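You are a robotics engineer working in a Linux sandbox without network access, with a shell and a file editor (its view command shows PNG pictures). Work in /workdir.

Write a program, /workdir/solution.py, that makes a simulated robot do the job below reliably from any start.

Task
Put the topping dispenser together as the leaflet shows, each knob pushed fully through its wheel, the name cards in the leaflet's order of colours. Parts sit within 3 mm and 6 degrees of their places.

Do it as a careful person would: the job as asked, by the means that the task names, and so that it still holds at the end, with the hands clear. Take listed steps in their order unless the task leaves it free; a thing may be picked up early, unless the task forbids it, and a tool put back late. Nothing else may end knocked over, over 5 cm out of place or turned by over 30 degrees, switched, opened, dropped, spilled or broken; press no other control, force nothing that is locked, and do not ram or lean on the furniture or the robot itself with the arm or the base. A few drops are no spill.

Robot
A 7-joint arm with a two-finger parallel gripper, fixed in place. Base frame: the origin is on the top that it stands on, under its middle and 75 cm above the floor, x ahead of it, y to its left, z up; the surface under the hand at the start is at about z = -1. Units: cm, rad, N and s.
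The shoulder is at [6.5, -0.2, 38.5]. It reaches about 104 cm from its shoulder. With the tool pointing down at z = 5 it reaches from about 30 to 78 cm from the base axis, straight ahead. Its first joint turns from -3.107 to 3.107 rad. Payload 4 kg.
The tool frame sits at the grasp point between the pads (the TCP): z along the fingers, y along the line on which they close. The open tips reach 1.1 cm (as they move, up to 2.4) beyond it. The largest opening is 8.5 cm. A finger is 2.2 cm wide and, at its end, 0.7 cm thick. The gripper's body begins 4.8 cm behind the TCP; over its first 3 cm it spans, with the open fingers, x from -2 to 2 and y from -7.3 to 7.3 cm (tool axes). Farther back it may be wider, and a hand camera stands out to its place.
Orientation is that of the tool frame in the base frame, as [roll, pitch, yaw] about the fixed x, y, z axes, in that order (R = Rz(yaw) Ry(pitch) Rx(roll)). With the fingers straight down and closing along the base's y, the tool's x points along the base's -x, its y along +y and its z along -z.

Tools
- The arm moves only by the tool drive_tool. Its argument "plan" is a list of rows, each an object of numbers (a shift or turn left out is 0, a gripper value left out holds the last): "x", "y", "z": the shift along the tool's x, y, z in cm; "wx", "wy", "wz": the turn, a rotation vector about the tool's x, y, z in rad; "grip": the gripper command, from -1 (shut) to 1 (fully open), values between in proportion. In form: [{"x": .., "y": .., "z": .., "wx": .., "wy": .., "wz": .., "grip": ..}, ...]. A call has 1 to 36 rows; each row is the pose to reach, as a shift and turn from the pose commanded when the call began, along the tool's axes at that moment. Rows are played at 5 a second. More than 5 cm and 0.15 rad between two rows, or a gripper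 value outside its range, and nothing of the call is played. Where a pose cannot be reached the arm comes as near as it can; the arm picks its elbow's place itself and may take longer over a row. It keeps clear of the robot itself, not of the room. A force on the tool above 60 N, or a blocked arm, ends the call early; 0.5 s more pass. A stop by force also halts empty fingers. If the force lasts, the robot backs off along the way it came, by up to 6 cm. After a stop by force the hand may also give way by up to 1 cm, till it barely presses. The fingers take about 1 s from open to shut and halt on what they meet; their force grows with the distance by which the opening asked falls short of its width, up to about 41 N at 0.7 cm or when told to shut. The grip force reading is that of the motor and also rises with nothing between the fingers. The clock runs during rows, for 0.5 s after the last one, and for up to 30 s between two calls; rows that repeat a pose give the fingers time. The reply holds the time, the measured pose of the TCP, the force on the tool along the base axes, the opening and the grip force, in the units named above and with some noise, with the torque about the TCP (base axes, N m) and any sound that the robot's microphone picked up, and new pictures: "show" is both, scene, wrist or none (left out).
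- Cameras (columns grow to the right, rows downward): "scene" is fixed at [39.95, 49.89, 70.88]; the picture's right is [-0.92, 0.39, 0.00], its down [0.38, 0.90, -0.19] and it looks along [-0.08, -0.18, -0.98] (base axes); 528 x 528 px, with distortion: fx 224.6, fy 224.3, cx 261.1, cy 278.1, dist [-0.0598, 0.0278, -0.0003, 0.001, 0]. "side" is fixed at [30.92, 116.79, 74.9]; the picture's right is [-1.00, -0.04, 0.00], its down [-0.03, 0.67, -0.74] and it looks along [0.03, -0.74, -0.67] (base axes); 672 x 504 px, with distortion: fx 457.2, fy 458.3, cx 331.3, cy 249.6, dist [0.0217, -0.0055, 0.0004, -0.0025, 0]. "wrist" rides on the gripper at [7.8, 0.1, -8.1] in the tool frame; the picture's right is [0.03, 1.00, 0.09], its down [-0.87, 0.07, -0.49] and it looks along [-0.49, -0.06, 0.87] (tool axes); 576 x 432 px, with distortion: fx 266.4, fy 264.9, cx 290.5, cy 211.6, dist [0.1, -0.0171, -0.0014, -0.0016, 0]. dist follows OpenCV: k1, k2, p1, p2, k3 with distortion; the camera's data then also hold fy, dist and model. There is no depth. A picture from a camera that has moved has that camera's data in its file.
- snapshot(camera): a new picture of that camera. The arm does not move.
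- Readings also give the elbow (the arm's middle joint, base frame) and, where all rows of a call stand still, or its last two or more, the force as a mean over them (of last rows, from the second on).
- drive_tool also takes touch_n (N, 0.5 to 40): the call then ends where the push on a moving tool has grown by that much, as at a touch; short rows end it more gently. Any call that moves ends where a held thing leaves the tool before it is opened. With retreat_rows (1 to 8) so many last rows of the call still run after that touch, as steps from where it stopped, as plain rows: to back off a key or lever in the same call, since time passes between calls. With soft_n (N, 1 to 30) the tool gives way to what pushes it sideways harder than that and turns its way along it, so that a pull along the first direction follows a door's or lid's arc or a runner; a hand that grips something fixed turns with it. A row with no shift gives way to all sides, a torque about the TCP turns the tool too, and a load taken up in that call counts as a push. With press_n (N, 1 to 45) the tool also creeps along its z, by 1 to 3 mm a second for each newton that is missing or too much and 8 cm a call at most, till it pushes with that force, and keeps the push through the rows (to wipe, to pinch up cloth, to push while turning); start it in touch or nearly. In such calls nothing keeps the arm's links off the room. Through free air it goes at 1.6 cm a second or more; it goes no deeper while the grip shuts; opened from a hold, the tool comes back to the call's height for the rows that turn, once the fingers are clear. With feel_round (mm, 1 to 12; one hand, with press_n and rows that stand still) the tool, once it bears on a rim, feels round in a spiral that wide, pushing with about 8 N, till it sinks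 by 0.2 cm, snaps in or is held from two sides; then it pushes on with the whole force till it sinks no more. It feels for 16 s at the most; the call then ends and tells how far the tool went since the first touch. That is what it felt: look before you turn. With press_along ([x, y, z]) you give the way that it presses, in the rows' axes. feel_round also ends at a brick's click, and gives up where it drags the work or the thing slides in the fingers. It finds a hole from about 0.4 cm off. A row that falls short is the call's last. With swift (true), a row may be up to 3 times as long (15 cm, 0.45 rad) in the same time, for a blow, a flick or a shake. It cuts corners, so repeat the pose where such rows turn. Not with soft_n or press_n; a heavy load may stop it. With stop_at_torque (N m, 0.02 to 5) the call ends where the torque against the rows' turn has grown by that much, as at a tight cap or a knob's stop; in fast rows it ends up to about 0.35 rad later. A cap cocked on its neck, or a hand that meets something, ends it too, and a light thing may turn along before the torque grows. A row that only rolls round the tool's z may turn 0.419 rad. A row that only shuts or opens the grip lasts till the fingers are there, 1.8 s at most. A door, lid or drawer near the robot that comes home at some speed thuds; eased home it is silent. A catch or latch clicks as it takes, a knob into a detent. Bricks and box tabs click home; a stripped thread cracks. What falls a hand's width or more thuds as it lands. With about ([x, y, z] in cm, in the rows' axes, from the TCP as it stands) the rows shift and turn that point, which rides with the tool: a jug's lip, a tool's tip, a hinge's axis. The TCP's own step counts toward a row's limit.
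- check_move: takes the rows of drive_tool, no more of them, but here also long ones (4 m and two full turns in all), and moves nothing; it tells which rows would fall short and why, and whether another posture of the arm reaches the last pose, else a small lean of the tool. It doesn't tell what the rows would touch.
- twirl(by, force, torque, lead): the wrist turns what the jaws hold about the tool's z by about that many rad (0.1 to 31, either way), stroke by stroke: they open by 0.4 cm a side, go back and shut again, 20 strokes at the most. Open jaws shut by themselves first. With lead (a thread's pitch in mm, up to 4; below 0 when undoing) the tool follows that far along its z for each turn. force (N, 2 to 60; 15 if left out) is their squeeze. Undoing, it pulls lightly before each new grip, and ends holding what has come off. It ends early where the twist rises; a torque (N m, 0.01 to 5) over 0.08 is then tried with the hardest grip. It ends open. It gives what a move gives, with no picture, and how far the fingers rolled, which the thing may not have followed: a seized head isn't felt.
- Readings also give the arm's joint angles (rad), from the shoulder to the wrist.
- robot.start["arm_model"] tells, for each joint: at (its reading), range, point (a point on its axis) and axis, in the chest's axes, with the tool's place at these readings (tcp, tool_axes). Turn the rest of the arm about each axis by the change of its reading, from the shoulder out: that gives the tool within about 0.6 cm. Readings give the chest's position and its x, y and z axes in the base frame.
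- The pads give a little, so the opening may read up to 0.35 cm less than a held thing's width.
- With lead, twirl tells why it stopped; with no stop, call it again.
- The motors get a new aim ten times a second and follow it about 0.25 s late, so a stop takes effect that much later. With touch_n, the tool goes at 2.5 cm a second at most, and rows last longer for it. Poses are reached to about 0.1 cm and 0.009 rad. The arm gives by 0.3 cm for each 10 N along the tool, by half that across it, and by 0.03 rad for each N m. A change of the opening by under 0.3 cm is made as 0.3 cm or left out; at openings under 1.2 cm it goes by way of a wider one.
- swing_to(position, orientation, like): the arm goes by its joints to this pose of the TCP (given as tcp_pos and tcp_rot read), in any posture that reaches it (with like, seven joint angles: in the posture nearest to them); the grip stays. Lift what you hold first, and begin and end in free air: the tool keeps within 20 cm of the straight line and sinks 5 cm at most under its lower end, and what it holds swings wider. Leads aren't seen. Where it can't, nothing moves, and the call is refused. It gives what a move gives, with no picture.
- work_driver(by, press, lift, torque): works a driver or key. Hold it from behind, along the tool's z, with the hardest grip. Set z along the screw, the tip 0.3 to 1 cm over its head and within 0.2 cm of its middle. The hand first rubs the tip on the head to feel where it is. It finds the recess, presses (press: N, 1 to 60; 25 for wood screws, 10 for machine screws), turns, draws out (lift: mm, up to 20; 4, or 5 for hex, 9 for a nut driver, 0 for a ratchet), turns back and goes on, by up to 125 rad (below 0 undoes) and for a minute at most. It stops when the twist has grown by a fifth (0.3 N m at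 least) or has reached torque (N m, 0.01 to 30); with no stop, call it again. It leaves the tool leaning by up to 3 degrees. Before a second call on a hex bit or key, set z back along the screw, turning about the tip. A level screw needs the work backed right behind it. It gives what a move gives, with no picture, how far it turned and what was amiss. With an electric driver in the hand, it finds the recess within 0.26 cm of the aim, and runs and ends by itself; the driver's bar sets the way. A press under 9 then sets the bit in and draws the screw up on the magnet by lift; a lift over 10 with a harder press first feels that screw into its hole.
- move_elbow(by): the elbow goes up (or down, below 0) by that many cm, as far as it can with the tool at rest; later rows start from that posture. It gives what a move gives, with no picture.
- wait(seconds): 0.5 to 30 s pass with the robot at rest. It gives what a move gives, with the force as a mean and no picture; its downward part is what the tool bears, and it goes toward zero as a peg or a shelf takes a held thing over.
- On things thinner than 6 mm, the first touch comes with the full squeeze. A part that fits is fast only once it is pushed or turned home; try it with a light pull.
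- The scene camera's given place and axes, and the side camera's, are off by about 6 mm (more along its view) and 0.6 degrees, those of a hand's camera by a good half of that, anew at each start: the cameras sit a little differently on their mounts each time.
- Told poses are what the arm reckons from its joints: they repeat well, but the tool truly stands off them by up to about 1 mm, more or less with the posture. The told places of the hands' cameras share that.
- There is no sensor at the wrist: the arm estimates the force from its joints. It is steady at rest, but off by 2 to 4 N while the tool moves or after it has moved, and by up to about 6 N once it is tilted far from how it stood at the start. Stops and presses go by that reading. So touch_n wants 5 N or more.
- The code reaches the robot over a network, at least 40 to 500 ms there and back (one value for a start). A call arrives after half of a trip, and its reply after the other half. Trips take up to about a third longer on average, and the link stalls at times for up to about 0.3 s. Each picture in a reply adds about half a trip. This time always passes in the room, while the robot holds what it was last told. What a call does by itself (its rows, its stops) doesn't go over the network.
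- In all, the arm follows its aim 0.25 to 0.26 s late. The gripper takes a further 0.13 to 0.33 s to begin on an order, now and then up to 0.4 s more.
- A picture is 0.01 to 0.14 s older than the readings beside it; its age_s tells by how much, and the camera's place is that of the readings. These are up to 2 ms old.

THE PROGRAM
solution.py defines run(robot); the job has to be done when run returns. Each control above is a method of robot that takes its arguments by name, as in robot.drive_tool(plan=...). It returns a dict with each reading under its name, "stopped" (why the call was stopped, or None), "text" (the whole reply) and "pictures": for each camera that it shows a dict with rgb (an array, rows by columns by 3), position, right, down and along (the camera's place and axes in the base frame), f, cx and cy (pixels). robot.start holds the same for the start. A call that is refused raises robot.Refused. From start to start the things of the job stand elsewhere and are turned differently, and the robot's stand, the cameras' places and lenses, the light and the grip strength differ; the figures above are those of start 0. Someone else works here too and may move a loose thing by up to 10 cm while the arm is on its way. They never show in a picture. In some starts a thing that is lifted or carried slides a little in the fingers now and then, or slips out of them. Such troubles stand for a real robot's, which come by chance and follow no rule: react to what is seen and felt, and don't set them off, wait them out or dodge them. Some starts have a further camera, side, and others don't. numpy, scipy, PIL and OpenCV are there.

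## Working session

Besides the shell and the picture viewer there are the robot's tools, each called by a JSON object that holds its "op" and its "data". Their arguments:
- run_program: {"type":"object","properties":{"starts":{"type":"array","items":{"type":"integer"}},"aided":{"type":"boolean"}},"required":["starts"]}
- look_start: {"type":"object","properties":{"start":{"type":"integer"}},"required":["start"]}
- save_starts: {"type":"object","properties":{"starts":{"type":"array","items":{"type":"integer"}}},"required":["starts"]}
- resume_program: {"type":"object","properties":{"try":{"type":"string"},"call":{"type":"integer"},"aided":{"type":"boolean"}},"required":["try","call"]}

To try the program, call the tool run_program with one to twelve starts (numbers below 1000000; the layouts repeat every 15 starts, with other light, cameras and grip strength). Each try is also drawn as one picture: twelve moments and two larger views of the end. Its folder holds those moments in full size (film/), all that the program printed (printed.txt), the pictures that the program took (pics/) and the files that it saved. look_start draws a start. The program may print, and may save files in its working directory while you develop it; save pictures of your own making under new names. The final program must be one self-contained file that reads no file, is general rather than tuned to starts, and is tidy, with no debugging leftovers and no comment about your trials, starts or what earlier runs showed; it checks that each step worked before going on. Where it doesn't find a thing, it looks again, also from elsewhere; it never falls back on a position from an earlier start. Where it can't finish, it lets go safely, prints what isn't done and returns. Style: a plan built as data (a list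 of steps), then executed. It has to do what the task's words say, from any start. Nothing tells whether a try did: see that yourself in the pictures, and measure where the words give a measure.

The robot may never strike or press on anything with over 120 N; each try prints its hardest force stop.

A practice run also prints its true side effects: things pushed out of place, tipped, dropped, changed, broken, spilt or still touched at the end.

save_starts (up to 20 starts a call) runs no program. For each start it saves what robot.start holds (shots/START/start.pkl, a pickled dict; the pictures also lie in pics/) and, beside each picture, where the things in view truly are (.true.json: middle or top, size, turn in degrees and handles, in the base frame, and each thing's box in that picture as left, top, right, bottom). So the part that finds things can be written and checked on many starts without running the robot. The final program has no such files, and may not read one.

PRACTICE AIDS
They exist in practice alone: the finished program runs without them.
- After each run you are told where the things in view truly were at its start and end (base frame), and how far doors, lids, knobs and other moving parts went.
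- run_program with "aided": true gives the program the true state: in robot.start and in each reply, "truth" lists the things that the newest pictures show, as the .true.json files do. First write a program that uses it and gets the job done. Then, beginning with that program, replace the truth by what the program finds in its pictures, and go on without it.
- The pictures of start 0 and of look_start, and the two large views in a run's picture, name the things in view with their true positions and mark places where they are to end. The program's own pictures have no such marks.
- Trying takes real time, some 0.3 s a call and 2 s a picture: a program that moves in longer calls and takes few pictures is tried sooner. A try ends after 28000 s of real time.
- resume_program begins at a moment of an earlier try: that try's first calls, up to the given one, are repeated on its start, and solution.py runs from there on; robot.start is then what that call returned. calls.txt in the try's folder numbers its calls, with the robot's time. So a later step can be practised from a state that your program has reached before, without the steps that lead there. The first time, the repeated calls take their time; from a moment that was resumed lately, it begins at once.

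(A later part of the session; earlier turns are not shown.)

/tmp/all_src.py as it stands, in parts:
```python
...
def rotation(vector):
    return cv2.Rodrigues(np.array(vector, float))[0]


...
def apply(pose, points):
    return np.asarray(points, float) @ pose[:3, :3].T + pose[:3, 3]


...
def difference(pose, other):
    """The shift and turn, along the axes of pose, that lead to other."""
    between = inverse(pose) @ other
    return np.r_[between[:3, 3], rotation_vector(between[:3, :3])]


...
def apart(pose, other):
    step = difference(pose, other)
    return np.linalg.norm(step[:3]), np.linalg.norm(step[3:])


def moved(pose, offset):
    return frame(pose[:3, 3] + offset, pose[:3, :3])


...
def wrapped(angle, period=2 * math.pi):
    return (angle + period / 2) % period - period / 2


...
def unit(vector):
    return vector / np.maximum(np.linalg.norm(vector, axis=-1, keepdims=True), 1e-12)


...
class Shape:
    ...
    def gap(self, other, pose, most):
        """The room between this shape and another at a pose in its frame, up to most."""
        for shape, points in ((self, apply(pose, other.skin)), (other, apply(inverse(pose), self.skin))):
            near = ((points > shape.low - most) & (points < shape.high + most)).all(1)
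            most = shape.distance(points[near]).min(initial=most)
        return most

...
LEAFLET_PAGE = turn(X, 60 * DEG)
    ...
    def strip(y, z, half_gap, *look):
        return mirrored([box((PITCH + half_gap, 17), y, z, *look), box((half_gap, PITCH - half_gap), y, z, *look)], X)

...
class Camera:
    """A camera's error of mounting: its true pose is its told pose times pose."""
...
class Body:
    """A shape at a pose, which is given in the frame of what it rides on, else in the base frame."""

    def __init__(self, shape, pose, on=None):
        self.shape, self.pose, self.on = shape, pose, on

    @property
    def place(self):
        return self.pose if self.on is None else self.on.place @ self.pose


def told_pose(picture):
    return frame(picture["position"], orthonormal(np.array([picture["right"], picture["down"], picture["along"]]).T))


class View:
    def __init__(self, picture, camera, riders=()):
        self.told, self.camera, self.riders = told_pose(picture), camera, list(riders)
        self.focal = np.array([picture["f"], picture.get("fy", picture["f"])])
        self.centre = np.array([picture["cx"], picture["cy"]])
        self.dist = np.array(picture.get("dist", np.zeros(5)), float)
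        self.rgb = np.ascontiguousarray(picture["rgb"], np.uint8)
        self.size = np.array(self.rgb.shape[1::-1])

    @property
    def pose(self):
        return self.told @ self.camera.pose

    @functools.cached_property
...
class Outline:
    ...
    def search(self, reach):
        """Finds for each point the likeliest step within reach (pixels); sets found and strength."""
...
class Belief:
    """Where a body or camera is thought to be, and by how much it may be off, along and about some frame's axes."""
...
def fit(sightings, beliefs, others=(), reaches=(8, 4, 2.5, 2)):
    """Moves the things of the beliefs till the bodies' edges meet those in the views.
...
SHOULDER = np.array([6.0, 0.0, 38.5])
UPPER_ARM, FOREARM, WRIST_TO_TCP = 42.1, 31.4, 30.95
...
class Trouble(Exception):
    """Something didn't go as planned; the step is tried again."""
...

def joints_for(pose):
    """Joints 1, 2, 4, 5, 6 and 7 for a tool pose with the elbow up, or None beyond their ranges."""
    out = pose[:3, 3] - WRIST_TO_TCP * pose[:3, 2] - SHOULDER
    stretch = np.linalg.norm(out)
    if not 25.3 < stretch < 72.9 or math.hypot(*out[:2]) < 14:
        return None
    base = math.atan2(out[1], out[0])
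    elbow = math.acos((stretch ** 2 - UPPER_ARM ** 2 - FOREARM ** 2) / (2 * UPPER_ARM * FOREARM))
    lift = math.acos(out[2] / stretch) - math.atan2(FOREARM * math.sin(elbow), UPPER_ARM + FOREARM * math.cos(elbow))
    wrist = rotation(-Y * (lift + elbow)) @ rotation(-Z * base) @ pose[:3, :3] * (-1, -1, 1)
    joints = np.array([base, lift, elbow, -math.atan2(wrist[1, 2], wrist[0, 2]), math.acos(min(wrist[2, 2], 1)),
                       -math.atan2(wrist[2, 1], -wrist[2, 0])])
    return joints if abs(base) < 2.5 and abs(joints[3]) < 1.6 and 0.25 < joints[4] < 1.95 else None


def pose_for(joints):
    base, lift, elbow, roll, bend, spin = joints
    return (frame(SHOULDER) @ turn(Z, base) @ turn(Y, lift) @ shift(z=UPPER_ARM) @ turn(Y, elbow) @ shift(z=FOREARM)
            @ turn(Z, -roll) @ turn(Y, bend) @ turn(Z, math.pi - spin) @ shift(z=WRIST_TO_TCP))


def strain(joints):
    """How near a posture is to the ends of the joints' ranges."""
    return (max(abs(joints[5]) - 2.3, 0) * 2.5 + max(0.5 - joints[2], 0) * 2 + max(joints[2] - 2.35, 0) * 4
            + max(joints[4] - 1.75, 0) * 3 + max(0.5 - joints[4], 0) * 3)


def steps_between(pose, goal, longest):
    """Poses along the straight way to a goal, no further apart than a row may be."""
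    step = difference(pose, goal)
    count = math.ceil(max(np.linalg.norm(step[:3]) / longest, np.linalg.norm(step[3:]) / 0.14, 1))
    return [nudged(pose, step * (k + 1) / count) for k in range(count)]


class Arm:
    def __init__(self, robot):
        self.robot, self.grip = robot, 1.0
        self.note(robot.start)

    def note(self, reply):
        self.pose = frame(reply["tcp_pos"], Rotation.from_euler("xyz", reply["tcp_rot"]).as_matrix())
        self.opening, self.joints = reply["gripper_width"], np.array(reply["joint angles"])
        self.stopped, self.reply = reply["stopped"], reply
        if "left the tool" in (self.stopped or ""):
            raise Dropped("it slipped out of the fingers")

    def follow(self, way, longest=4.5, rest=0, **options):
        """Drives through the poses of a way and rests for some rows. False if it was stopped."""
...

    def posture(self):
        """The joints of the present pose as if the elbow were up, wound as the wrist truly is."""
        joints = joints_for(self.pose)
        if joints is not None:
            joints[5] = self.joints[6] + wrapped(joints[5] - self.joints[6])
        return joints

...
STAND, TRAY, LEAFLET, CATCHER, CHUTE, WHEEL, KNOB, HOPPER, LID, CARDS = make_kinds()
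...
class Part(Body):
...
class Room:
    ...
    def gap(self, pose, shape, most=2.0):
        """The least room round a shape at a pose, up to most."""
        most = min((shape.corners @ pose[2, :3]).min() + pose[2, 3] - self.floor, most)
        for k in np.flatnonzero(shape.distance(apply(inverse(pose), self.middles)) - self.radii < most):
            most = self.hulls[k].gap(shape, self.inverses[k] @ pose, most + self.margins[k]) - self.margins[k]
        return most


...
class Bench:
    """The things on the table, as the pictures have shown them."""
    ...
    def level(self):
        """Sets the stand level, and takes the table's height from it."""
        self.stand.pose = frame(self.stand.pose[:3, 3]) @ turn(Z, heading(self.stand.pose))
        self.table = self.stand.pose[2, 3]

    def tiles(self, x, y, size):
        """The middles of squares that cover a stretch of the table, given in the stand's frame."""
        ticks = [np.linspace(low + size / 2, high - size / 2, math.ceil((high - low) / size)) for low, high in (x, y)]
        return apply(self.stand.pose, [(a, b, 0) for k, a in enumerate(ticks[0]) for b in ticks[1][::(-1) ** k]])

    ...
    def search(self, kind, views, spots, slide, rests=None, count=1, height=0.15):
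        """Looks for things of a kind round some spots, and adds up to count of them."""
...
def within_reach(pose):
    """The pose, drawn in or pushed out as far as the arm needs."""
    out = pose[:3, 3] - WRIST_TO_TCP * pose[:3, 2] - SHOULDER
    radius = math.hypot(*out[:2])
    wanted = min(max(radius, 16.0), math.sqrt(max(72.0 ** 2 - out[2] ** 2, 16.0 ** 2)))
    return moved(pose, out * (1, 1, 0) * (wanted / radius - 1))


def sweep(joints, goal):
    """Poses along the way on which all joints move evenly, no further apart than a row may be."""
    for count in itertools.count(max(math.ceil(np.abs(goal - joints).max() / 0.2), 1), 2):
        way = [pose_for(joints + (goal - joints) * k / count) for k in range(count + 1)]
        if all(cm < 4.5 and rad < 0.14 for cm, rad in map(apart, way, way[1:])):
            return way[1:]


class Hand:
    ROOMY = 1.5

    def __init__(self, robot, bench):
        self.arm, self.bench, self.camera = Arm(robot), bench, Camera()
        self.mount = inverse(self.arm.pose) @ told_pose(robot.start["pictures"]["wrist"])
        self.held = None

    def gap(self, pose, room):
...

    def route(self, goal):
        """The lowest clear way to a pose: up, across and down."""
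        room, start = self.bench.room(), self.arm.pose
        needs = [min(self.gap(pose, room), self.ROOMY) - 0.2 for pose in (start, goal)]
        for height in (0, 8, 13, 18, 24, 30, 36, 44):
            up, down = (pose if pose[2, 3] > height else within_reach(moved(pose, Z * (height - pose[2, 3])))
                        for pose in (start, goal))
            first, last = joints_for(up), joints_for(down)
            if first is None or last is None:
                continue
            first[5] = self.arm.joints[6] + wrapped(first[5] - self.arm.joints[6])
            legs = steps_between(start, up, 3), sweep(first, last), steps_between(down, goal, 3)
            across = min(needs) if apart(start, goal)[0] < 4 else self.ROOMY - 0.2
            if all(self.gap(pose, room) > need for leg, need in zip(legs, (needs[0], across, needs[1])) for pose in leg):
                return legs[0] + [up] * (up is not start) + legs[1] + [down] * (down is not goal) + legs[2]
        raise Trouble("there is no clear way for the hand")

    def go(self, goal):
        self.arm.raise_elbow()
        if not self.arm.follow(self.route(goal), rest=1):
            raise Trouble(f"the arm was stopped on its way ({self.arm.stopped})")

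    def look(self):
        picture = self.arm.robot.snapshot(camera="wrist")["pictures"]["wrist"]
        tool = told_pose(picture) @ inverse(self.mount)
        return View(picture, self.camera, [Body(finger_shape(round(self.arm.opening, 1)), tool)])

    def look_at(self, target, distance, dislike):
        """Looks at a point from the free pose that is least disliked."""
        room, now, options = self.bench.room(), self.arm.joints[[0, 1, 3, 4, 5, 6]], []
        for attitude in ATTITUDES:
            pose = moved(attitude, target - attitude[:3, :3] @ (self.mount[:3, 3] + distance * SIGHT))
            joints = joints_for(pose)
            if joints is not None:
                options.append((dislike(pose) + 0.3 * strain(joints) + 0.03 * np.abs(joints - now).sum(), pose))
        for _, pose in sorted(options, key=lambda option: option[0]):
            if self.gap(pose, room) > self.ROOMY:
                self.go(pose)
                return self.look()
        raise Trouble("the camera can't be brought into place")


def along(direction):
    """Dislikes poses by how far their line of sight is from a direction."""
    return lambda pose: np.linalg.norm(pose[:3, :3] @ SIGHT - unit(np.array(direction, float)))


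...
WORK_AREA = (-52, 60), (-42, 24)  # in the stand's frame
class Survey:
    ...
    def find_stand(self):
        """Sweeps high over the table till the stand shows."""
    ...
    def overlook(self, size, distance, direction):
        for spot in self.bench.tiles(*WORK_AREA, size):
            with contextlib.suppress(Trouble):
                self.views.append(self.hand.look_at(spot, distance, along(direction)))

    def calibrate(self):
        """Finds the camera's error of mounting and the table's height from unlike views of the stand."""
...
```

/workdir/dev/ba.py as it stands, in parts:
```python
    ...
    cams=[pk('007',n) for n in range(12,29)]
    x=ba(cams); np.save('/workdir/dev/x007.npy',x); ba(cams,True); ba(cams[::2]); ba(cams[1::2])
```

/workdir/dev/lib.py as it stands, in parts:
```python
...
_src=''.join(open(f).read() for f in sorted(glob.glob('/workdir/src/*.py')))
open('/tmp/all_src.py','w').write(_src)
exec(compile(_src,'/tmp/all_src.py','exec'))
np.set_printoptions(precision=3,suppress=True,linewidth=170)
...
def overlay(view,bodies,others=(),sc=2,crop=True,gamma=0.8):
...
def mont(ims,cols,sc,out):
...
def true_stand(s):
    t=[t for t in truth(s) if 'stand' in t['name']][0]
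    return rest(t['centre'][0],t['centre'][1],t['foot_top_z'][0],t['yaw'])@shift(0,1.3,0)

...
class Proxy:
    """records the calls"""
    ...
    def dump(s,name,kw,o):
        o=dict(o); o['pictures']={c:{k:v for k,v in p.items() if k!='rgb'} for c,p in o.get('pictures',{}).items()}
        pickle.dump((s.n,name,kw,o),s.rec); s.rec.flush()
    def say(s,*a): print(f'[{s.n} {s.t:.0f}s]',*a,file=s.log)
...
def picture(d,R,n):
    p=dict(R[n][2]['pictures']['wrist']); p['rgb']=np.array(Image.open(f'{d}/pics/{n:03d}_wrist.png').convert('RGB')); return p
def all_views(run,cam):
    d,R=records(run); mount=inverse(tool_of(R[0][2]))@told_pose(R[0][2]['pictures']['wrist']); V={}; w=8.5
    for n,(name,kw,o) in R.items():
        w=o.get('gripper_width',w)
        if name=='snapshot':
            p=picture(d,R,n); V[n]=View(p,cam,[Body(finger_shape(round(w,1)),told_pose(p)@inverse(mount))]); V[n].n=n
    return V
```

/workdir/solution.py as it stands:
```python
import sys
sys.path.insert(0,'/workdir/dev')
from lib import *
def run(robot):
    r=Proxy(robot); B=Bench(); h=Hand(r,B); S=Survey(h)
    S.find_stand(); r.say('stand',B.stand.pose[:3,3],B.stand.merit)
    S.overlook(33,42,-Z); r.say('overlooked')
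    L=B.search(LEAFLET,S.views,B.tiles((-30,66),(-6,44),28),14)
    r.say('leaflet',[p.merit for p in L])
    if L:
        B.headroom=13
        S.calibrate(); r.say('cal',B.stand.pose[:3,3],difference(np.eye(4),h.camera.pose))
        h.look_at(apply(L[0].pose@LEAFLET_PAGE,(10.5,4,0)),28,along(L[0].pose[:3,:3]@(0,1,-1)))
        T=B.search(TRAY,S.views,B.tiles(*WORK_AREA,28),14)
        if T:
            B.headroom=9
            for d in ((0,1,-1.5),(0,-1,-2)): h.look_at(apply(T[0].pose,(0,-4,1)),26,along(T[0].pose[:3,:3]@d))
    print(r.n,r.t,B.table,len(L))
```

```bash
cd /workdir; grep -n "swing\|refus" runs/007_start14/solution.py | head -4 | cut -c1-260; python - <<'E'
import re,numpy as np,sys
sys.path.insert(0,'dev')
from lib import *
for r in ('007','008'):
    q0=None
    for l in open(f'runs/{r}_start14/printed.txt'):
        if l.startswith('refused'): print(l.strip())
        if l.startswith('swing'):
            a=l.split('[')[0].split(); q=np.array(l.split('[')[1].split(']')[0].split(),float)
            if q0 is not None:
                j0,j1=q0[[0,1,3,4,5,6]],q[[0,1,3,4,5,6]]
                P=np.array([pose_for(j0+(j1-j0)*t)[:3,3] for t in np.linspace(0,1,41)])
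                u=unit(P[-1]-P[0]); dv=np.linalg.norm(np.cross(P-P[0],u),axis=1).max()
                print(a[1],a[2],(q-q0).round(1),'len %.0f dev %.1f sink %.1f'%(np.linalg.norm(np.diff(P,axis=0),axis=1).sum(),dv,min(P[0,2],P[-1,2])-P[:,2].min()))
            q0=q
E
```

```text
8:    def swing(p,R):
13:        try: o=a.upd(robot.swing_to(position=[float(x) for x in p],orientation=[float(x) for x in Rot.from_matrix(R).as_euler('xyz')],like=[float(x) for x in q]))
14:        except robot.Refused as x: print('refused',x); return False
15:        print('swing',round(o['time']-t,1),round(time.time()-w,1),np.round(q,2),np.round(a.q-q,2),np.round(a.p-p,2),o['stopped']); return True
5.4 2.7 [ 0.   0.   0.   0.   0.   0.  -1.6] len 0 dev 0.0 sink 0.0
5.4 2.9 [0.  0.  0.  0.  0.  0.  1.6] len 0 dev 0.0 sink 0.0
3.5 1.9 [-0.3 -0.2 -0.   1.   0.   0.1 -0.4] len 56 dev 6.4 sink 0.0
6.5 3.8 [ 0.6 -0.6  0.   0.2  0.   0.4 -2. ] len 27 dev 3.1 sink 0.0
2.3 1.3 [ 0.2  0.5 -0.   0.  -0.1 -0.5 -0.1] len 17 dev 1.1 sink 0.0
1.6 0.9 [-0.2  0.1  0.  -0.2 -0.   0.2  0.2] len 6 dev 0.2 sink 0.0
1.6 0.9 [-0.3 -0.   0.   0.1  0.   0.   0.3] len 10 dev 0.5 sink 0.1
3.6 1.9 [ 0.4  0.1  0.  -0.2  0.3 -0.   1. ] len 14 dev 1.0 sink 0.2
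3.5 2.0 [-0.4  0.5 -0.  -0.6 -0.4  0.8 -1. ] len 7 dev 1.4 sink 1.2
1.8 1.0 [-0.4 -0.1  0.   0.2  0.2 -0.1  0.3] len 20 dev 1.3 sink 0.1
8.3 5.1 [ 0.5 -0.4 -0.   0.4  0.  -0.8  2.6] len 18 dev 1.5 sink 1.1
4.1 2.1 [-0.2  0.6  0.  -1.3 -0.   0.7 -0.1] len 30 dev 2.4 sink 0.0
5.0 2.8 [-0.  -0.4  0.   0.8 -0.1 -0.6 -1.5] len 10 dev 0.2 sink 0.0
6.2 3.4 [ 0.2  0.1  0.  -0.2  0.2  0.2 -1.9] len 8 dev 0.2 sink 0.0
10.0 5.6 [-0.1  0.1 -0.  -0.2  0.   0.1  3.2] len 7 dev 0.2 sink 0.0
5.4 2.9 [ 0.  -0.1  0.   0.2  0.  -0.1 -1.6] len 4 dev 0.0 sink 0.0
6.4 3.4 [ 0.5  0.1  0.  -0.1  0.1  0.  -2. ] len 27 dev 1.5 sink 0.0
6.3 4.6 [-0.2 -0.1 -0.   0.2 -0.2 -0.1  1.9] len 11 dev 0.2 sink 0.0
5.8 2.9 [-0.2  0.1  0.  -0.2  0.1  0.2 -1.5] len 15 dev 0.5 sink 0.0
8.6 8.4 [-0.  -0.2  0.  -0.6 -0.  -0.1  2.4] len 45 dev 4.3 sink 0.0
refused it found no way there; nothing moved
8.7 6.6 [ 0.   0.2  0.   0.6  0.   0.1 -2.4] len 45 dev 4.3 sink 0.0
9.4 9.2 [ 0.3  0.2 -0.  -0.4  0.   0.2  3. ] len 18 dev 0.9 sink 0.0
2.7 3.4 [-0.3 -0.3  0.  -0.2 -0.  -0.3 -0.6] len 47 dev 4.1 sink 0.0
refused it found no way there; nothing moved
3.0 3.7 [ 0.3  0.3 -0.   0.2  0.   0.3  0.6] len 47 dev 4.1 sink 0.0
5.2 8.3 [-1.7 -0.5  0.   1.1 -0.1 -0.6 -1.2] len 95 dev 21.0 sink 0.0
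5.0 7.8 [ 0.   0.2  0.  -0.5  0.1  0.4  1.5] len 10 dev 0.1 sink 0.0
1.7 2.8 [ 0.1 -0.2  0.   0.4  0.1 -0.3 -0.1] len 9 dev 0.1 sink 0.0
4.3 6.0 [ 1.3 -0.   0.  -1.  -0.   0.2 -0.8] len 98 dev 19.5 sink 0.0
5.7 8.2 [ 0.   0.   0.   0.   0.   0.  -1.6] len 0 dev 0.0 sink 0.0
8.0 11.7 [-1.3  0.  -0.   1.   0.  -0.2  2.4] len 98 dev 19.5 sink 0.0
5.9 9.1 [ 0.3 -0.2  0.   0.4 -0.1 -0.3 -1.8] len 15 dev 1.0 sink 0.0
1.8 2.6 [ 0.1  0.1  0.  -0.3  0.1  0.2 -0.2] len 8 dev 0.1 sink 0.0
5.1 6.6 [ 0.9  0.2  0.  -1.3 -0.   0.3  1.2] len 84 dev 15.4 sink 0.0
refused it found no way there; nothing moved
5.4 7.1 [-0.9 -0.2 -0.   1.3  0.  -0.3 -1.2] len 84 dev 15.4 sink 0.0
5.2 3.0 [ 1.4  0.4  0.  -0.8  0.   0.4 -1.5] len 73 dev 13.4 sink 0.0
4.4 4.6 [-0.4 -0.2  0.  -0.5 -0.  -0.2  1.2] len 54 dev 5.7 sink 0.0
4.6 5.3 [ 0.4  0.2  0.   0.5  0.   0.2 -1.2] len 54 dev 5.7 sink 0.0
2.1 1.2 [-0.3  0.1 -0.  -0.2 -0.3  0.2  0.5] len 8 dev 0.4 sink 0.1
4.6 2.2 [ 0.1 -0.2  0.   0.5  0.2 -0.4  1.4] len 9 dev 0.3 sink 0.0
5.1 2.4 [-0.1  0.3  0.  -0.6  0.1  0.3 -1.5] len 17 dev 0.8 sink 0.0
10.3 7.2 [-0.1  0.1 -0.  -0.2 -0.1  0.2  3.3] len 7 dev 0.2 sink 0.0
1.1 0.8 [-0.   0.1  0.  -0.1  0.   0.1  0. ] len 3 dev 0.0 sink 0.0
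2.9 2.7 [-0.3 -0.3  0.  -0.2 -0.  -0.3 -0.6] len 47 dev 4.1 sink 0.0
refused it found no way there; nothing moved
3.2 2.7 [ 0.   0.  -0.   0.   0.   0.  -0.8] len 0 dev 0.0 sink 0.0
5.0 4.4 [0.3 0.3 0.  0.2 0.  0.3 1.4] len 47 dev 4.1 sink 0.0
9.4 5.2 [-0.3 -0.2  0.   0.4  0.  -0.2 -3. ] len 18 dev 0.9 sink 0.0
5.8 5.7 [-0.  -0.2 -0.  -0.6 -0.  -0.1  1.6] len 45 dev 4.3 sink 0.0
3.2 2.9 [ 0.   0.   0.   0.   0.   0.  -0.8] len 0 dev 0.0 sink 0.0
5.5 5.1 [-0.  -0.3  0.   0.9  0.5 -1.1  1.1] len 10 dev 3.9 sink 0.0
9.1 7.9 [ 0.   0.4  0.  -0.3 -0.4  1.2 -2. ] len 44 dev 6.9 sink 0.0
3.5 1.8 [-0.2 -0.5  0.   1.1  0.1 -0.6  0.3] len 30 dev 2.5 sink 0.0
1.8 0.9 [ 0.3  0.1  0.  -0.2 -0.1  0.2 -0.2] len 12 dev 0.6 sink 0.0
5.1 2.5 [-0.1  0.1  0.  -0.2  0.2  0.2  1.5] len 8 dev 0.2 sink 0.0
4.4 2.1 [-1.4 -0.1 -0.   0.1 -0.3 -0.2  0.2] len 51 dev 7.4 sink 0.1
5.0 2.4 [ 0.   0.2  0.  -0.5  0.1  0.4  1.5] len 10 dev 0.1 sink 0.0
1.8 0.9 [ 0.2 -0.2  0.   0.4  0.1 -0.3 -0.2] len 12 dev 0.5 sink 0.0
5.5 2.6 [ 0.1 -0.2  0.   0.4 -0.1 -0.3 -1.7] len 12 dev 0.6 sink 0.0
3.5 1.7 [ 0.2  0.4  0.  -0.8  0.2  0.8 -0.4] len 9 dev 0.7 sink 0.5
7.0 3.5 [-0.5 -0.2 -0.   0.4 -0.1 -0.5  2.2] len 17 dev 1.0 sink 0.3
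4.4 4.2 [ 1.3 -0.   0.  -1.  -0.   0.2 -0.8] len 98 dev 19.5 sink 0.0
5.5 5.3 [ 0.   0.   0.   0.   0.   0.  -1.6] len 0 dev 0.0 sink 0.0
refused it found no way there; nothing moved
7.9 7.7 [-1.3  0.  -0.   1.   0.  -0.2  2.4] len 98 dev 19.5 sink 0.0
6.4 3.4 [ 0.4 -0.1  0.   0.1  0.  -0.1 -2. ] len 16 dev 0.8 sink 0.0
5.1 4.5 [ 0.9  0.2  0.  -1.3 -0.   0.3  1.2] len 84 dev 15.4 sink 0.0
refused it found no way there; nothing moved
5.2 3.9 [-0.9 -0.2 -0.   1.3  0.  -0.3 -1.2] len 84 dev 15.4 sink 0.0
```

```bash
cd /workdir; python - <<'E'
p='src/e_arm.py'; s=open(p).read()
a=s.index('def joints_for'); b=s.index('def pose_for')
s=s[:a]+'''def joints_for(pose):
    """Joints 1, 2, 4, 5, 6 and 7 for a tool pose with the elbow up, whatever their ranges."""
    out = pose[:3, 3] - WRIST_TO_TCP * pose[:3, 2] - SHOULDER
    stretch, base = np.linalg.norm(out), math.atan2(out[1], out[0])
    elbow = math.acos(max(min((stretch ** 2 - UPPER_ARM ** 2 - FOREARM ** 2) / (2 * UPPER_ARM * FOREARM), 1), -1))
    lift = math.acos(out[2] / stretch) - math.atan2(FOREARM * math.sin(elbow), UPPER_ARM + FOREARM * math.cos(elbow))
    wrist = rotation(-Y * (lift + elbow)) @ rotation(-Z * base) @ pose[:3, :3] * (-1, -1, 1)
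    return np.array([base, lift, elbow, -math.atan2(wrist[1, 2], wrist[0, 2]), math.acos(min(wrist[2, 2], 1)),
                     -math.atan2(wrist[2, 1], -wrist[2, 0])])


'''+s[b:]
a=s.index('def strain'); b=s.index('def steps_between')
s=s[:a]+'''def strain(joints):
    """How near a posture is to the ends of the joints' ranges; infinite beyond them."""
    base, lift, elbow, roll, bend, spin = joints
    if not (abs(base) < 2.5 and 0.25 < elbow < 2.49 and abs(roll) < 1.6 and 0.2 < bend < 1.97 and abs(spin) < 2.93
            and UPPER_ARM * math.sin(lift) + FOREARM * math.sin(lift + elbow) > 14):
        return math.inf
    return (max(abs(spin) - 2.4, 0) * 2 + max(0.5 - elbow, 0) * 2 + max(elbow - 2.35, 0) * 4
            + max(bend - 1.75, 0) * 3 + max(0.5 - bend, 0) * 3)


'''+s[b:]
a=s.index('    def posture')
s=s[:a]+'''    @property
    def posture(self):
        """The joints of the present pose as if the elbow were up, wound as the wrist truly is."""
        joints = joints_for(self.pose)
        joints[5] = self.joints[6] + wrapped(joints[5] - self.joints[6])
        return joints

    def swing(self, goal):
        """Goes to a pose with all joints moving evenly and the elbow up. False if it was stopped."""
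        first, last = self.posture, joints_for(goal)
        count = math.ceil(abs(last[0] - first[0]) / 1.2 + 0.01)
        for joints in np.linspace(first, last, count + 1)[1:]:
            pose = pose_for(joints)
            try:
                self.note(self.robot.swing_to(position=pose[:3, 3].tolist(), like=np.insert(joints, 2, 0).tolist(),
                                              orientation=Rotation.from_matrix(pose[:3, :3]).as_euler("xyz").tolist()))
            except self.robot.Refused:
                self.follow(sweep(self.posture, joints))
            if self.stopped or apart(self.pose, pose)[0] > 1.5:
                return False
        return True
'''
s=s.replace('''class Arm:''','''def sweep(joints, goal):
    """Poses along the way on which all joints move evenly."""
    count = math.ceil(max(np.abs(goal - joints) @ (14, 14, 10, 6, 6, 3), 1))
    return [pose_for(between) for between in np.linspace(joints, goal, count + 1)[1:]]


class Arm:''')
open(p,'w').write(s)
p='src/h_hand.py'; s=open(p).read()
a=s.index('def sweep'); b=s.index('class Hand')
s=s[:a]+s[b:]
a=s.index('    def route'); b=s.index('    def look(self)')
s=s[:a]+'''    def route(self, goal):
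        """The two corners of the lowest clear way to a pose that leads up, across and down."""
        room, start, now = self.bench.room(), self.arm.pose, self.arm.posture
        needs = [min(self.gap(pose, room), self.ROOMY) - 0.2 for pose in (start, goal)]
        for height in (0, 8, 13, 18, 24, 30, 36, 44):
            up, down = (pose if pose[2, 3] > height else within_reach(moved(pose, Z * (height - pose[2, 3])))
                        for pose in (start, goal))
            first, last = now + wrapped(joints_for(up) - now), joints_for(down)
            legs = steps_between(start, up, 3), sweep(first, last), steps_between(down, goal, 3)
            across = min(needs) if apart(start, goal)[0] < 4 else self.ROOMY - 0.2
            if strain(last) < math.inf and all(self.gap(pose, room) > need for leg, need in
                                               zip(legs, (needs[0], across, needs[1])) for pose in leg):
                return up, down
        raise Trouble("there is no clear way for the hand")

    def go(self, goal):
        arm = self.arm
        up, down = self.route(goal)
        if not ((up is arm.pose or arm.follow([up])) and arm.swing(down) and (down is goal or arm.follow([goal], 3, 1))):
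            raise Trouble(f"the arm didn't get there ({arm.stopped or 'out of reach'})")

'''+s[b:]
s=s.replace("self.arm.joints[[0, 1, 3, 4, 5, 6]]","self.arm.posture")
s=s.replace('''            if joints is not None:
                options.append((dislike(pose) + 0.3 * strain(joints) + 0.03 * np.abs(joints - now).sum(), pose))''','''            if strain(joints) < math.inf:
                options.append((dislike(pose) + 0.3 * strain(joints) + 0.1 * np.abs(joints - now).max(), pose))''')
open(p,'w').write(s)
p='dev/lib.py'; s=open(p).read()
s=s.replace("""        o=dict(o); o['pictures']=""","""        if 'wrist' in o.get('pictures',{}): os.makedirs('mine',exist_ok=True); cv2.imwrite(f'mine/{s.n:03d}.png',np.asarray(o['pictures']['wrist']['rgb'],np.uint8)[...,::-1],[cv2.IMWRITE_PNG_COMPRESSION,1])
        o=dict(o); o['pictures']=""").replace("{d}/pics/{n:03d}_wrist.png","{d}/mine/{n:03d}.png")
s=s.replace("open('/tmp/all_src.py','w').write(_src)\nexec(compile(_src,'/tmp/all_src.py','exec'))","import hashlib\n_f=f'/tmp/src_{hashlib.md5(_src.encode()).hexdigest()[:4]}.py'; open(_f,'w').write(_src)\nexec(compile(_src,_f,'exec'))")
open(p,'w').write(s)
E
cat > solution.py <<'E'
import sys,traceback
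sys.path.insert(0,'/workdir/dev')
from lib import *
def run(robot):
  r=Proxy(robot); B=Bench(); h=Hand(r,B); S=Survey(h); s=int(os.getcwd().split('start')[-1])
  try:
    try: S.find_stand(); r.say('stand',B.stand.pose[:3,3],B.stand.merit)
    except Trouble:
        print('no stand'); B.stand=Part(STAND,true_stand(s)); B.parts.append(B.stand); B.level()
    S.overlook(33,42,-Z); r.say('overlooked')
    L=B.search(LEAFLET,S.views,B.tiles((-30,66),(-6,44),28),14)
    r.say('leaflet',[p.merit for p in L])
    if L:
        B.headroom=13
        S.calibrate(); r.say('cal',B.stand.pose[:3,3],difference(np.eye(4),h.camera.pose))
        h.look_at(apply(L[0].pose@LEAFLET_PAGE,(10.5,4,0)),28,along(L[0].pose[:3,:3]@(0,1,-1)))
        T=B.search(TRAY,S.views,B.tiles(*WORK_AREA,28),14)
        if T:
            B.headroom=9
            for d in ((0,1,-1.5),(0,-1,-2)): h.look_at(apply(T[0].pose,(0,-4,1)),26,along(T[0].pose[:3,:3]@d))
    print(r.n,r.t,round(B.table-true_stand(s)[2,3],2),len(L))
  except Exception as e: r.say(traceback.format_exc()); print(repr(e))
E
```

```text
(no output)
```

{"op": "run_program", "data": {"starts": [0,1,4,5,8,9]}}

```text
start 0: the program ran to its end; ended at 172 s after 67 calls; force stops 0; side effects: none; picture: runs/011_start0/film.png
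truly, at the start (base frame, cm): topping dispenser stand middle [27.9, 28.1, 3.3], turned 101.0 degrees; crumb catcher middle [40.9, 36.1, -0.2], turned 104.0 degrees; granola name card middle [22.5, 56.2, 1.1], turned 107.0 degrees; wheel chute middle [11.3, 48.4, 2.3], turned 77.0 degrees; portion wheel middle [39.1, 63.4, 1.1], turned 90.0 degrees; dispenser knob middle [28.0, 60.0, 1.3], turned 58.0 degrees; topping hopper middle [55.9, -3.0, 4.8], turned 91.0 degrees; hopper lid middle [48.1, 14.1, 0.7], turned 123.0 degrees; raisins name card middle [20.2, 63.5, 1.1], turned -73.0 degrees; wheel chute middle [8.5, 60.3, 2.3], turned 85.0 degrees; portion wheel middle [37.9, 70.3, 1.1], turned 115.0 degrees; dispenser knob middle [25.8, 66.4, 1.3], turned 98.0 degrees; topping hopper middle [42.0, -8.4, 4.8], turned 98.0 degrees; hopper lid middle [36.8, 2.7, 0.7], turned 76.0 degrees; almonds name card middle [17.9, 70.7, 1.1], turned 107.0 degrees; wheel chute middle [9.6, 72.6, 2.3], turned 130.0 degrees
truly, at the end (base frame, cm): topping dispenser stand middle [27.9, 28.1, 3.3], turned 101.0 degrees; crumb catcher middle [40.9, 36.1, -0.2], turned 104.0 degrees; granola name card middle [22.5, 56.2, 1.1], turned 107.0 degrees; wheel chute middle [11.3, 48.4, 2.3], turned 77.0 degrees; portion wheel middle [39.1, 63.4, 1.1], turned 90.0 degrees; dispenser knob middle [28.0, 60.0, 1.3], turned 58.0 degrees; topping hopper middle [55.9, -3.0, 4.8], turned 91.0 degrees; hopper lid middle [48.1, 14.1, 0.7], turned 123.0 degrees; raisins name card middle [20.2, 63.5, 1.1], turned -73.0 degrees; wheel chute middle [8.5, 60.3, 2.3], turned 85.0 degrees; portion wheel middle [37.9, 70.3, 1.1], turned 115.0 degrees; dispenser knob middle [25.8, 66.4, 1.3], turned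 98.0 degrees; topping hopper middle [42.0, -8.4, 4.8], turned 98.0 degrees; hopper lid middle [36.8, 2.7, 0.7], turned 76.0 degrees; almonds name card middle [17.9, 70.7, 1.1], turned 107.0 degrees; wheel chute middle [9.6, 72.6, 2.3], turned 130.0 degrees
no stand
67 171.5 -0.11 1

start 1: the program ran to its end; ended at 98 s after 50 calls; force stops 0; side effects: none; picture: runs/011_start1/film.png
truly, at the start (base frame, cm): topping dispenser stand middle [28.4, 21.9, 4.0], turned 84.0 degrees; crumb catcher middle [50.3, 18.8, 0.5], turned 85.0 degrees; granola name card middle [35.8, 53.5, 1.8], turned 81.0 degrees; wheel chute middle [24.2, 47.5, 3.0], turned 94.0 degrees; portion wheel middle [22.6, 66.7, 1.8], turned 70.0 degrees; dispenser knob middle [39.9, 44.1, 2.0], turned 102.0 degrees; topping hopper middle [52.4, -19.1, 5.5], turned 91.0 degrees; hopper lid middle [51.0, -7.4, 1.4], turned 87.0 degrees; raisins name card middle [34.5, 46.0, 1.8], turned -99.0 degrees; wheel chute middle [29.2, 55.5, 3.0], turned 62.0 degrees; portion wheel middle [53.4, 56.4, 1.8], turned 104.0 degrees; dispenser knob middle [41.3, 50.6, 2.0], turned 98.0 degrees; topping hopper middle [38.7, -15.8, 5.5], turned 95.0 degrees; hopper lid middle [39.9, -2.9, 1.4], turned 78.0 degrees; almonds name card middle [37.0, 61.0, 1.8], turned 81.0 degrees; wheel chute middle [54.7, 44.6, 3.0], turned 73.0 degrees
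truly, at the end (base frame, cm): topping dispenser stand middle [28.4, 21.9, 4.0], turned 84.0 degrees; crumb catcher middle [50.3, 18.8, 0.5], turned 85.0 degrees; granola name card middle [35.8, 53.5, 1.8], turned 81.0 degrees; wheel chute middle [24.2, 47.5, 3.0], turned 94.0 degrees; portion wheel middle [22.6, 66.7, 1.8], turned 70.0 degrees; dispenser knob middle [39.9, 44.1, 2.0], turned 102.0 degrees; topping hopper middle [52.4, -19.1, 5.5], turned 91.0 degrees; hopper lid middle [51.0, -7.4, 1.4], turned 87.0 degrees; raisins name card middle [34.5, 46.0, 1.8], turned -99.0 degrees; wheel chute middle [29.2, 55.5, 3.0], turned 62.0 degrees; portion wheel middle [53.4, 56.4, 1.8], turned 104.0 degrees; dispenser knob middle [41.3, 50.6, 2.0], turned 98.0 degrees; topping hopper middle [38.7, -15.8, 5.5], turned 95.0 degrees; hopper lid middle [39.9, -2.9, 1.4], turned 78.0 degrees; almonds name card middle [37.0, 61.0, 1.8], turned 81.0 degrees; wheel chute middle [54.7, 44.6, 3.0], turned 73.0 degrees
50 97.5 0.03 1

start 4: the program ran to its end; ended at 98 s after 45 calls; force stops 0; side effects: none; picture: runs/011_start4/film.png
truly, at the start (base frame, cm): topping dispenser stand middle [26.3, 23.4, 3.9], turned 89.0 degrees; crumb catcher middle [47.1, 16.3, 0.4], turned 82.0 degrees; granola name card middle [33.7, 58.0, 1.7], turned 88.0 degrees; wheel chute middle [25.2, 45.9, 2.9], turned 72.0 degrees; portion wheel middle [51.7, 46.0, 1.7], turned 84.0 degrees; dispenser knob middle [39.8, 51.4, 1.9], turned 61.0 degrees; topping hopper middle [48.6, -21.2, 5.4], turned 93.0 degrees; hopper lid middle [50.5, -7.3, 1.3], turned 76.0 degrees; raisins name card middle [33.9, 65.6, 1.7], turned 88.0 degrees; wheel chute middle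 [56.2, 52.7, 2.9], turned 78.0 degrees; portion wheel middle [20.9, 56.6, 1.7], turned 68.0 degrees; dispenser knob middle [39.7, 56.6, 1.9], turned 85.0 degrees; topping hopper middle [38.0, -16.7, 5.4], turned 79.0 degrees; hopper lid middle [38.6, -4.2, 1.3], turned 75.0 degrees; almonds name card middle [33.4, 50.4, 1.7], turned -92.0 degrees; wheel chute middle [26.9, 66.5, 2.9], turned 83.0 degrees
truly, at the end (base frame, cm): topping dispenser stand middle [26.3, 23.4, 3.9], turned 89.0 degrees; crumb catcher middle [47.1, 16.3, 0.4], turned 82.0 degrees; granola name card middle [33.7, 58.0, 1.7], turned 88.0 degrees; wheel chute middle [25.2, 45.9, 2.9], turned 72.0 degrees; portion wheel middle [51.7, 46.0, 1.7], turned 84.0 degrees; dispenser knob middle [39.8, 51.4, 1.9], turned 61.0 degrees; topping hopper middle [48.6, -21.2, 5.4], turned 93.0 degrees; hopper lid middle [50.5, -7.3, 1.3], turned 76.0 degrees; raisins name card middle [33.9, 65.6, 1.7], turned 88.0 degrees; wheel chute middle [56.2, 52.7, 2.9], turned 78.0 degrees; portion wheel middle [20.9, 56.6, 1.7], turned 68.0 degrees; dispenser knob middle [39.7, 56.6, 1.9], turned 85.0 degrees; topping hopper middle [38.0, -16.7, 5.4], turned 79.0 degrees; hopper lid middle [38.6, -4.2, 1.3], turned 75.0 degrees; almonds name card middle [33.4, 50.4, 1.7], turned -92.0 degrees; wheel chute middle [26.9, 66.5, 2.9], turned 83.0 degrees
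45 98.1 -0.72 1

start 5: the program ran to its end; ended at 116 s after 48 calls; force stops 0; side effects: none; picture: runs/011_start5/film.png
truly, at the start (base frame, cm): topping dispenser stand middle [30.9, -1.0, 3.6], turned 49.0 degrees; crumb catcher middle [47.5, -15.8, 0.1], turned 27.0 degrees; granola name card middle [55.0, 13.4, 1.4], turned -133.0 degrees; wheel chute middle [46.6, 15.7, 2.6], turned 61.0 degrees; portion wheel middle [51.3, 22.8, 1.3], turned 40.0 degrees; dispenser knob middle [60.1, 9.8, 1.5], turned 59.0 degrees; topping hopper middle [19.3, -46.3, 5.0], turned 45.0 degrees; hopper lid middle [29.6, -36.3, 0.9], turned 40.0 degrees; raisins name card middle [60.2, 18.9, 1.4], turned -133.0 degrees; wheel chute middle [63.6, -2.4, 2.6], turned 13.0 degrees; portion wheel middle [72.5, -1.1, 1.3], turned 23.0 degrees; dispenser knob middle [65.1, 14.3, 1.5], turned 47.0 degrees; topping hopper middle [10.6, -36.7, 5.0], turned 62.0 degrees; hopper lid middle [23.2, -26.2, 0.9], turned 35.0 degrees; almonds name card middle [65.5, 24.4, 1.4], turned -133.0 degrees; wheel chute middle [81.3, 8.0, 2.6], turned 48.0 degrees
truly, at the end (base frame, cm): topping dispenser stand middle [30.9, -1.0, 3.6], turned 49.0 degrees; crumb catcher middle [47.5, -15.8, 0.1], turned 27.0 degrees; granola name card middle [55.0, 13.4, 1.4], turned -133.0 degrees; wheel chute middle [46.6, 15.7, 2.6], turned 61.0 degrees; portion wheel middle [51.3, 22.8, 1.3], turned 40.0 degrees; dispenser knob middle [60.1, 9.8, 1.5], turned 59.0 degrees; topping hopper middle [19.3, -46.3, 5.0], turned 45.0 degrees; hopper lid middle [29.6, -36.3, 0.9], turned 40.0 degrees; raisins name card middle [60.2, 18.9, 1.4], turned -133.0 degrees; wheel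 chute middle [63.6, -2.4, 2.6], turned 13.0 degrees; portion wheel middle [72.5, -1.1, 1.3], turned 23.0 degrees; dispenser knob middle [65.1, 14.3, 1.5], turned 47.0 degrees; topping hopper middle [10.6, -36.7, 5.0], turned 62.0 degrees; hopper lid middle [23.2, -26.2, 0.9], turned 35.0 degrees; almonds name card middle [65.5, 24.4, 1.4], turned -133.0 degrees; wheel chute middle [81.3, 8.0, 2.6], turned 48.0 degrees
47 114.8 0.06 1

start 8: the program ran to its end; ended at 117 s after 53 calls; force stops 0; side effects: none; picture: runs/011_start8/film.png
truly, at the start (base frame, cm): topping dispenser stand middle [25.6, 26.0, 4.2], turned 114.0 degrees; crumb catcher middle [44.6, 28.8, 0.7], turned 100.0 degrees; granola name card middle [32.7, 64.7, 2.0], turned -89.0 degrees; wheel chute middle [16.2, 47.1, 3.2], turned 108.0 degrees; portion wheel middle [16.6, 67.1, 1.9], turned 78.0 degrees; dispenser knob middle [39.7, 49.7, 2.1], turned 91.0 degrees; topping hopper middle [50.6, -16.0, 5.6], turned 130.0 degrees; hopper lid middle [49.9, 2.3, 1.5], turned 111.0 degrees; raisins name card middle [32.9, 57.1, 2.0], turned -89.0 degrees; wheel chute middle [18.8, 56.7, 3.2], turned 121.0 degrees; portion wheel middle [51.4, 60.5, 1.9], turned 91.0 degrees; dispenser knob middle [38.9, 57.7, 2.1], turned 69.0 degrees; topping hopper middle [37.4, -18.0, 5.6], turned 74.0 degrees; hopper lid middle [39.0, -3.0, 1.5], turned 77.0 degrees; almonds name card middle [33.0, 49.5, 2.0], turned 91.0 degrees; wheel chute middle [50.4, 49.4, 3.2], turned 96.0 degrees
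truly, at the end (base frame, cm): topping dispenser stand middle [25.6, 26.0, 4.2], turned 114.0 degrees; crumb catcher middle [44.6, 28.8, 0.7], turned 100.0 degrees; granola name card middle [32.7, 64.7, 2.0], turned -89.0 degrees; wheel chute middle [16.2, 47.1, 3.2], turned 108.0 degrees; portion wheel middle [16.6, 67.1, 1.9], turned 78.0 degrees; dispenser knob middle [39.7, 49.7, 2.1], turned 91.0 degrees; topping hopper middle [50.6, -16.0, 5.6], turned 130.0 degrees; hopper lid middle [49.9, 2.3, 1.5], turned 111.0 degrees; raisins name card middle [32.9, 57.1, 2.0], turned -89.0 degrees; wheel chute middle [18.8, 56.7, 3.2], turned 121.0 degrees; portion wheel middle [51.4, 60.5, 1.9], turned 91.0 degrees; dispenser knob middle [38.9, 57.7, 2.1], turned 69.0 degrees; topping hopper middle [37.4, -18.0, 5.6], turned 74.0 degrees; hopper lid middle [39.0, -3.0, 1.5], turned 77.0 degrees; almonds name card middle [33.0, 49.5, 2.0], turned 91.0 degrees; wheel chute middle [50.4, 49.4, 3.2], turned 96.0 degrees
52 116.5 -0.12 1

start 9: the program ran to its end; ended at 36 s after 21 calls; force stops 0; side effects: none; picture: runs/011_start9/film.png
truly, at the start (base frame, cm): topping dispenser stand middle [24.9, 18.4, 3.8], turned 79.0 degrees; crumb catcher middle [45.4, 23.7, 0.3], turned 95.0 degrees; granola name card middle [22.5, 61.5, 1.6], turned 113.0 degrees; wheel chute middle [46.1, 43.3, 2.8], turned 97.0 degrees; portion wheel middle [20.1, 45.9, 1.5], turned 107.0 degrees; dispenser knob middle [34.2, 48.8, 1.7], turned 80.0 degrees; topping hopper middle [56.3, -14.8, 5.2], turned 97.0 degrees; hopper lid middle [51.3, 3.0, 1.1], turned 101.0 degrees; raisins name card middle [25.5, 54.5, 1.6], turned -66.0 degrees; wheel chute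 middle [9.9, 43.5, 2.8], turned 119.0 degrees; portion wheel middle [43.0, 55.3, 1.5], turned 85.0 degrees; dispenser knob middle [32.3, 57.0, 1.7], turned 111.0 degrees; topping hopper middle [42.1, -18.6, 5.2], turned 85.0 degrees; hopper lid middle [39.6, -0.5, 1.1], turned 121.0 degrees; almonds name card middle [28.5, 47.5, 1.6], turned 113.0 degrees; wheel chute middle [44.2, 64.3, 2.8], turned 68.0 degrees
truly, at the end (base frame, cm): topping dispenser stand middle [24.9, 18.4, 3.8], turned 79.0 degrees; crumb catcher middle [45.4, 23.7, 0.3], turned 95.0 degrees; granola name card middle [22.5, 61.5, 1.6], turned 113.0 degrees; wheel chute middle [46.1, 43.3, 2.8], turned 97.0 degrees; portion wheel middle [20.1, 45.9, 1.5], turned 107.0 degrees; dispenser knob middle [34.2, 48.8, 1.7], turned 80.0 degrees; topping hopper middle [56.3, -14.8, 5.2], turned 97.0 degrees; hopper lid middle [51.3, 3.0, 1.1], turned 101.0 degrees; raisins name card middle [25.5, 54.5, 1.6], turned -66.0 degrees; wheel chute middle [9.9, 43.5, 2.8], turned 119.0 degrees; portion wheel middle [43.0, 55.3, 1.5], turned 85.0 degrees; dispenser knob middle [32.3, 57.0, 1.7], turned 111.0 degrees; topping hopper middle [42.1, -18.6, 5.2], turned 85.0 degrees; hopper lid middle [39.6, -0.5, 1.1], turned 121.0 degrees; almonds name card middle [28.5, 47.5, 1.6], turned 113.0 degrees; wheel chute middle [44.2, 64.3, 2.8], turned 68.0 degrees
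21 35.1 -0.89 0
```

```bash
cd /workdir/dev; cat > t6.py <<'E'
from lib import *
cam=Camera(); V=all_views('011_start4',cam); print(list(V))
print(''.join(l for l in open('/workdir/runs/011_start4/log.txt') if '    ' not in l))
st=Part(STAND,true_stand(4)); B=Bench()
vs=list(V.values())[-10:-3]
bel=[Belief(st,1,(0.02,0.02,2)),Belief(cam,0.4,0.4)]
for r in ((10,6,4,2.5),(3,2.5,2,2)): print(fit([(v,st) for v in vs],bel,B.parts,r),difference(true_stand(4),st.pose),difference(np.eye(4),cam.pose))
ims=[overlay(v,[st],B.parts,sc=1,crop=False) for v in vs]
V0=all_views('011_start0',Camera()); st=Part(STAND,true_stand(0))
ims+=[overlay(v,[st],B.parts,sc=1,crop=False) for v in list(V0.values())[0:3:2]]
mont(ims,3,0.9,'a.png')
E
python t6.py
```

```text
[2, 4, 6, 8, 11, 13, 15, 17, 19, 21, 23, 25, 29, 32, 34, 37, 39, 41, 43, 45]
[4 6s] stand [25.06  23.176 -1.553] (0.9536585365853658, 0.7368915677070618)
[21 33s] overlooked
[21 33s] leaflet [(0.7733427546695973, 0.7648136019706726)]
[39 78s] cal [25.078 23.311 -1.117] [ 0.187 -0.135 -0.292 -0.003 -0.011  0.015]

0.8500757177628155 [ 0.001  0.056  0.054 -0.     0.    -0.005] [ 0.019 -0.052 -1.124 -0.002 -0.006  0.007]
0.8493533704577025 [-0.01   0.055  0.059 -0.     0.    -0.004] [ 0.01  -0.044 -1.162 -0.002 -0.005  0.006]
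```

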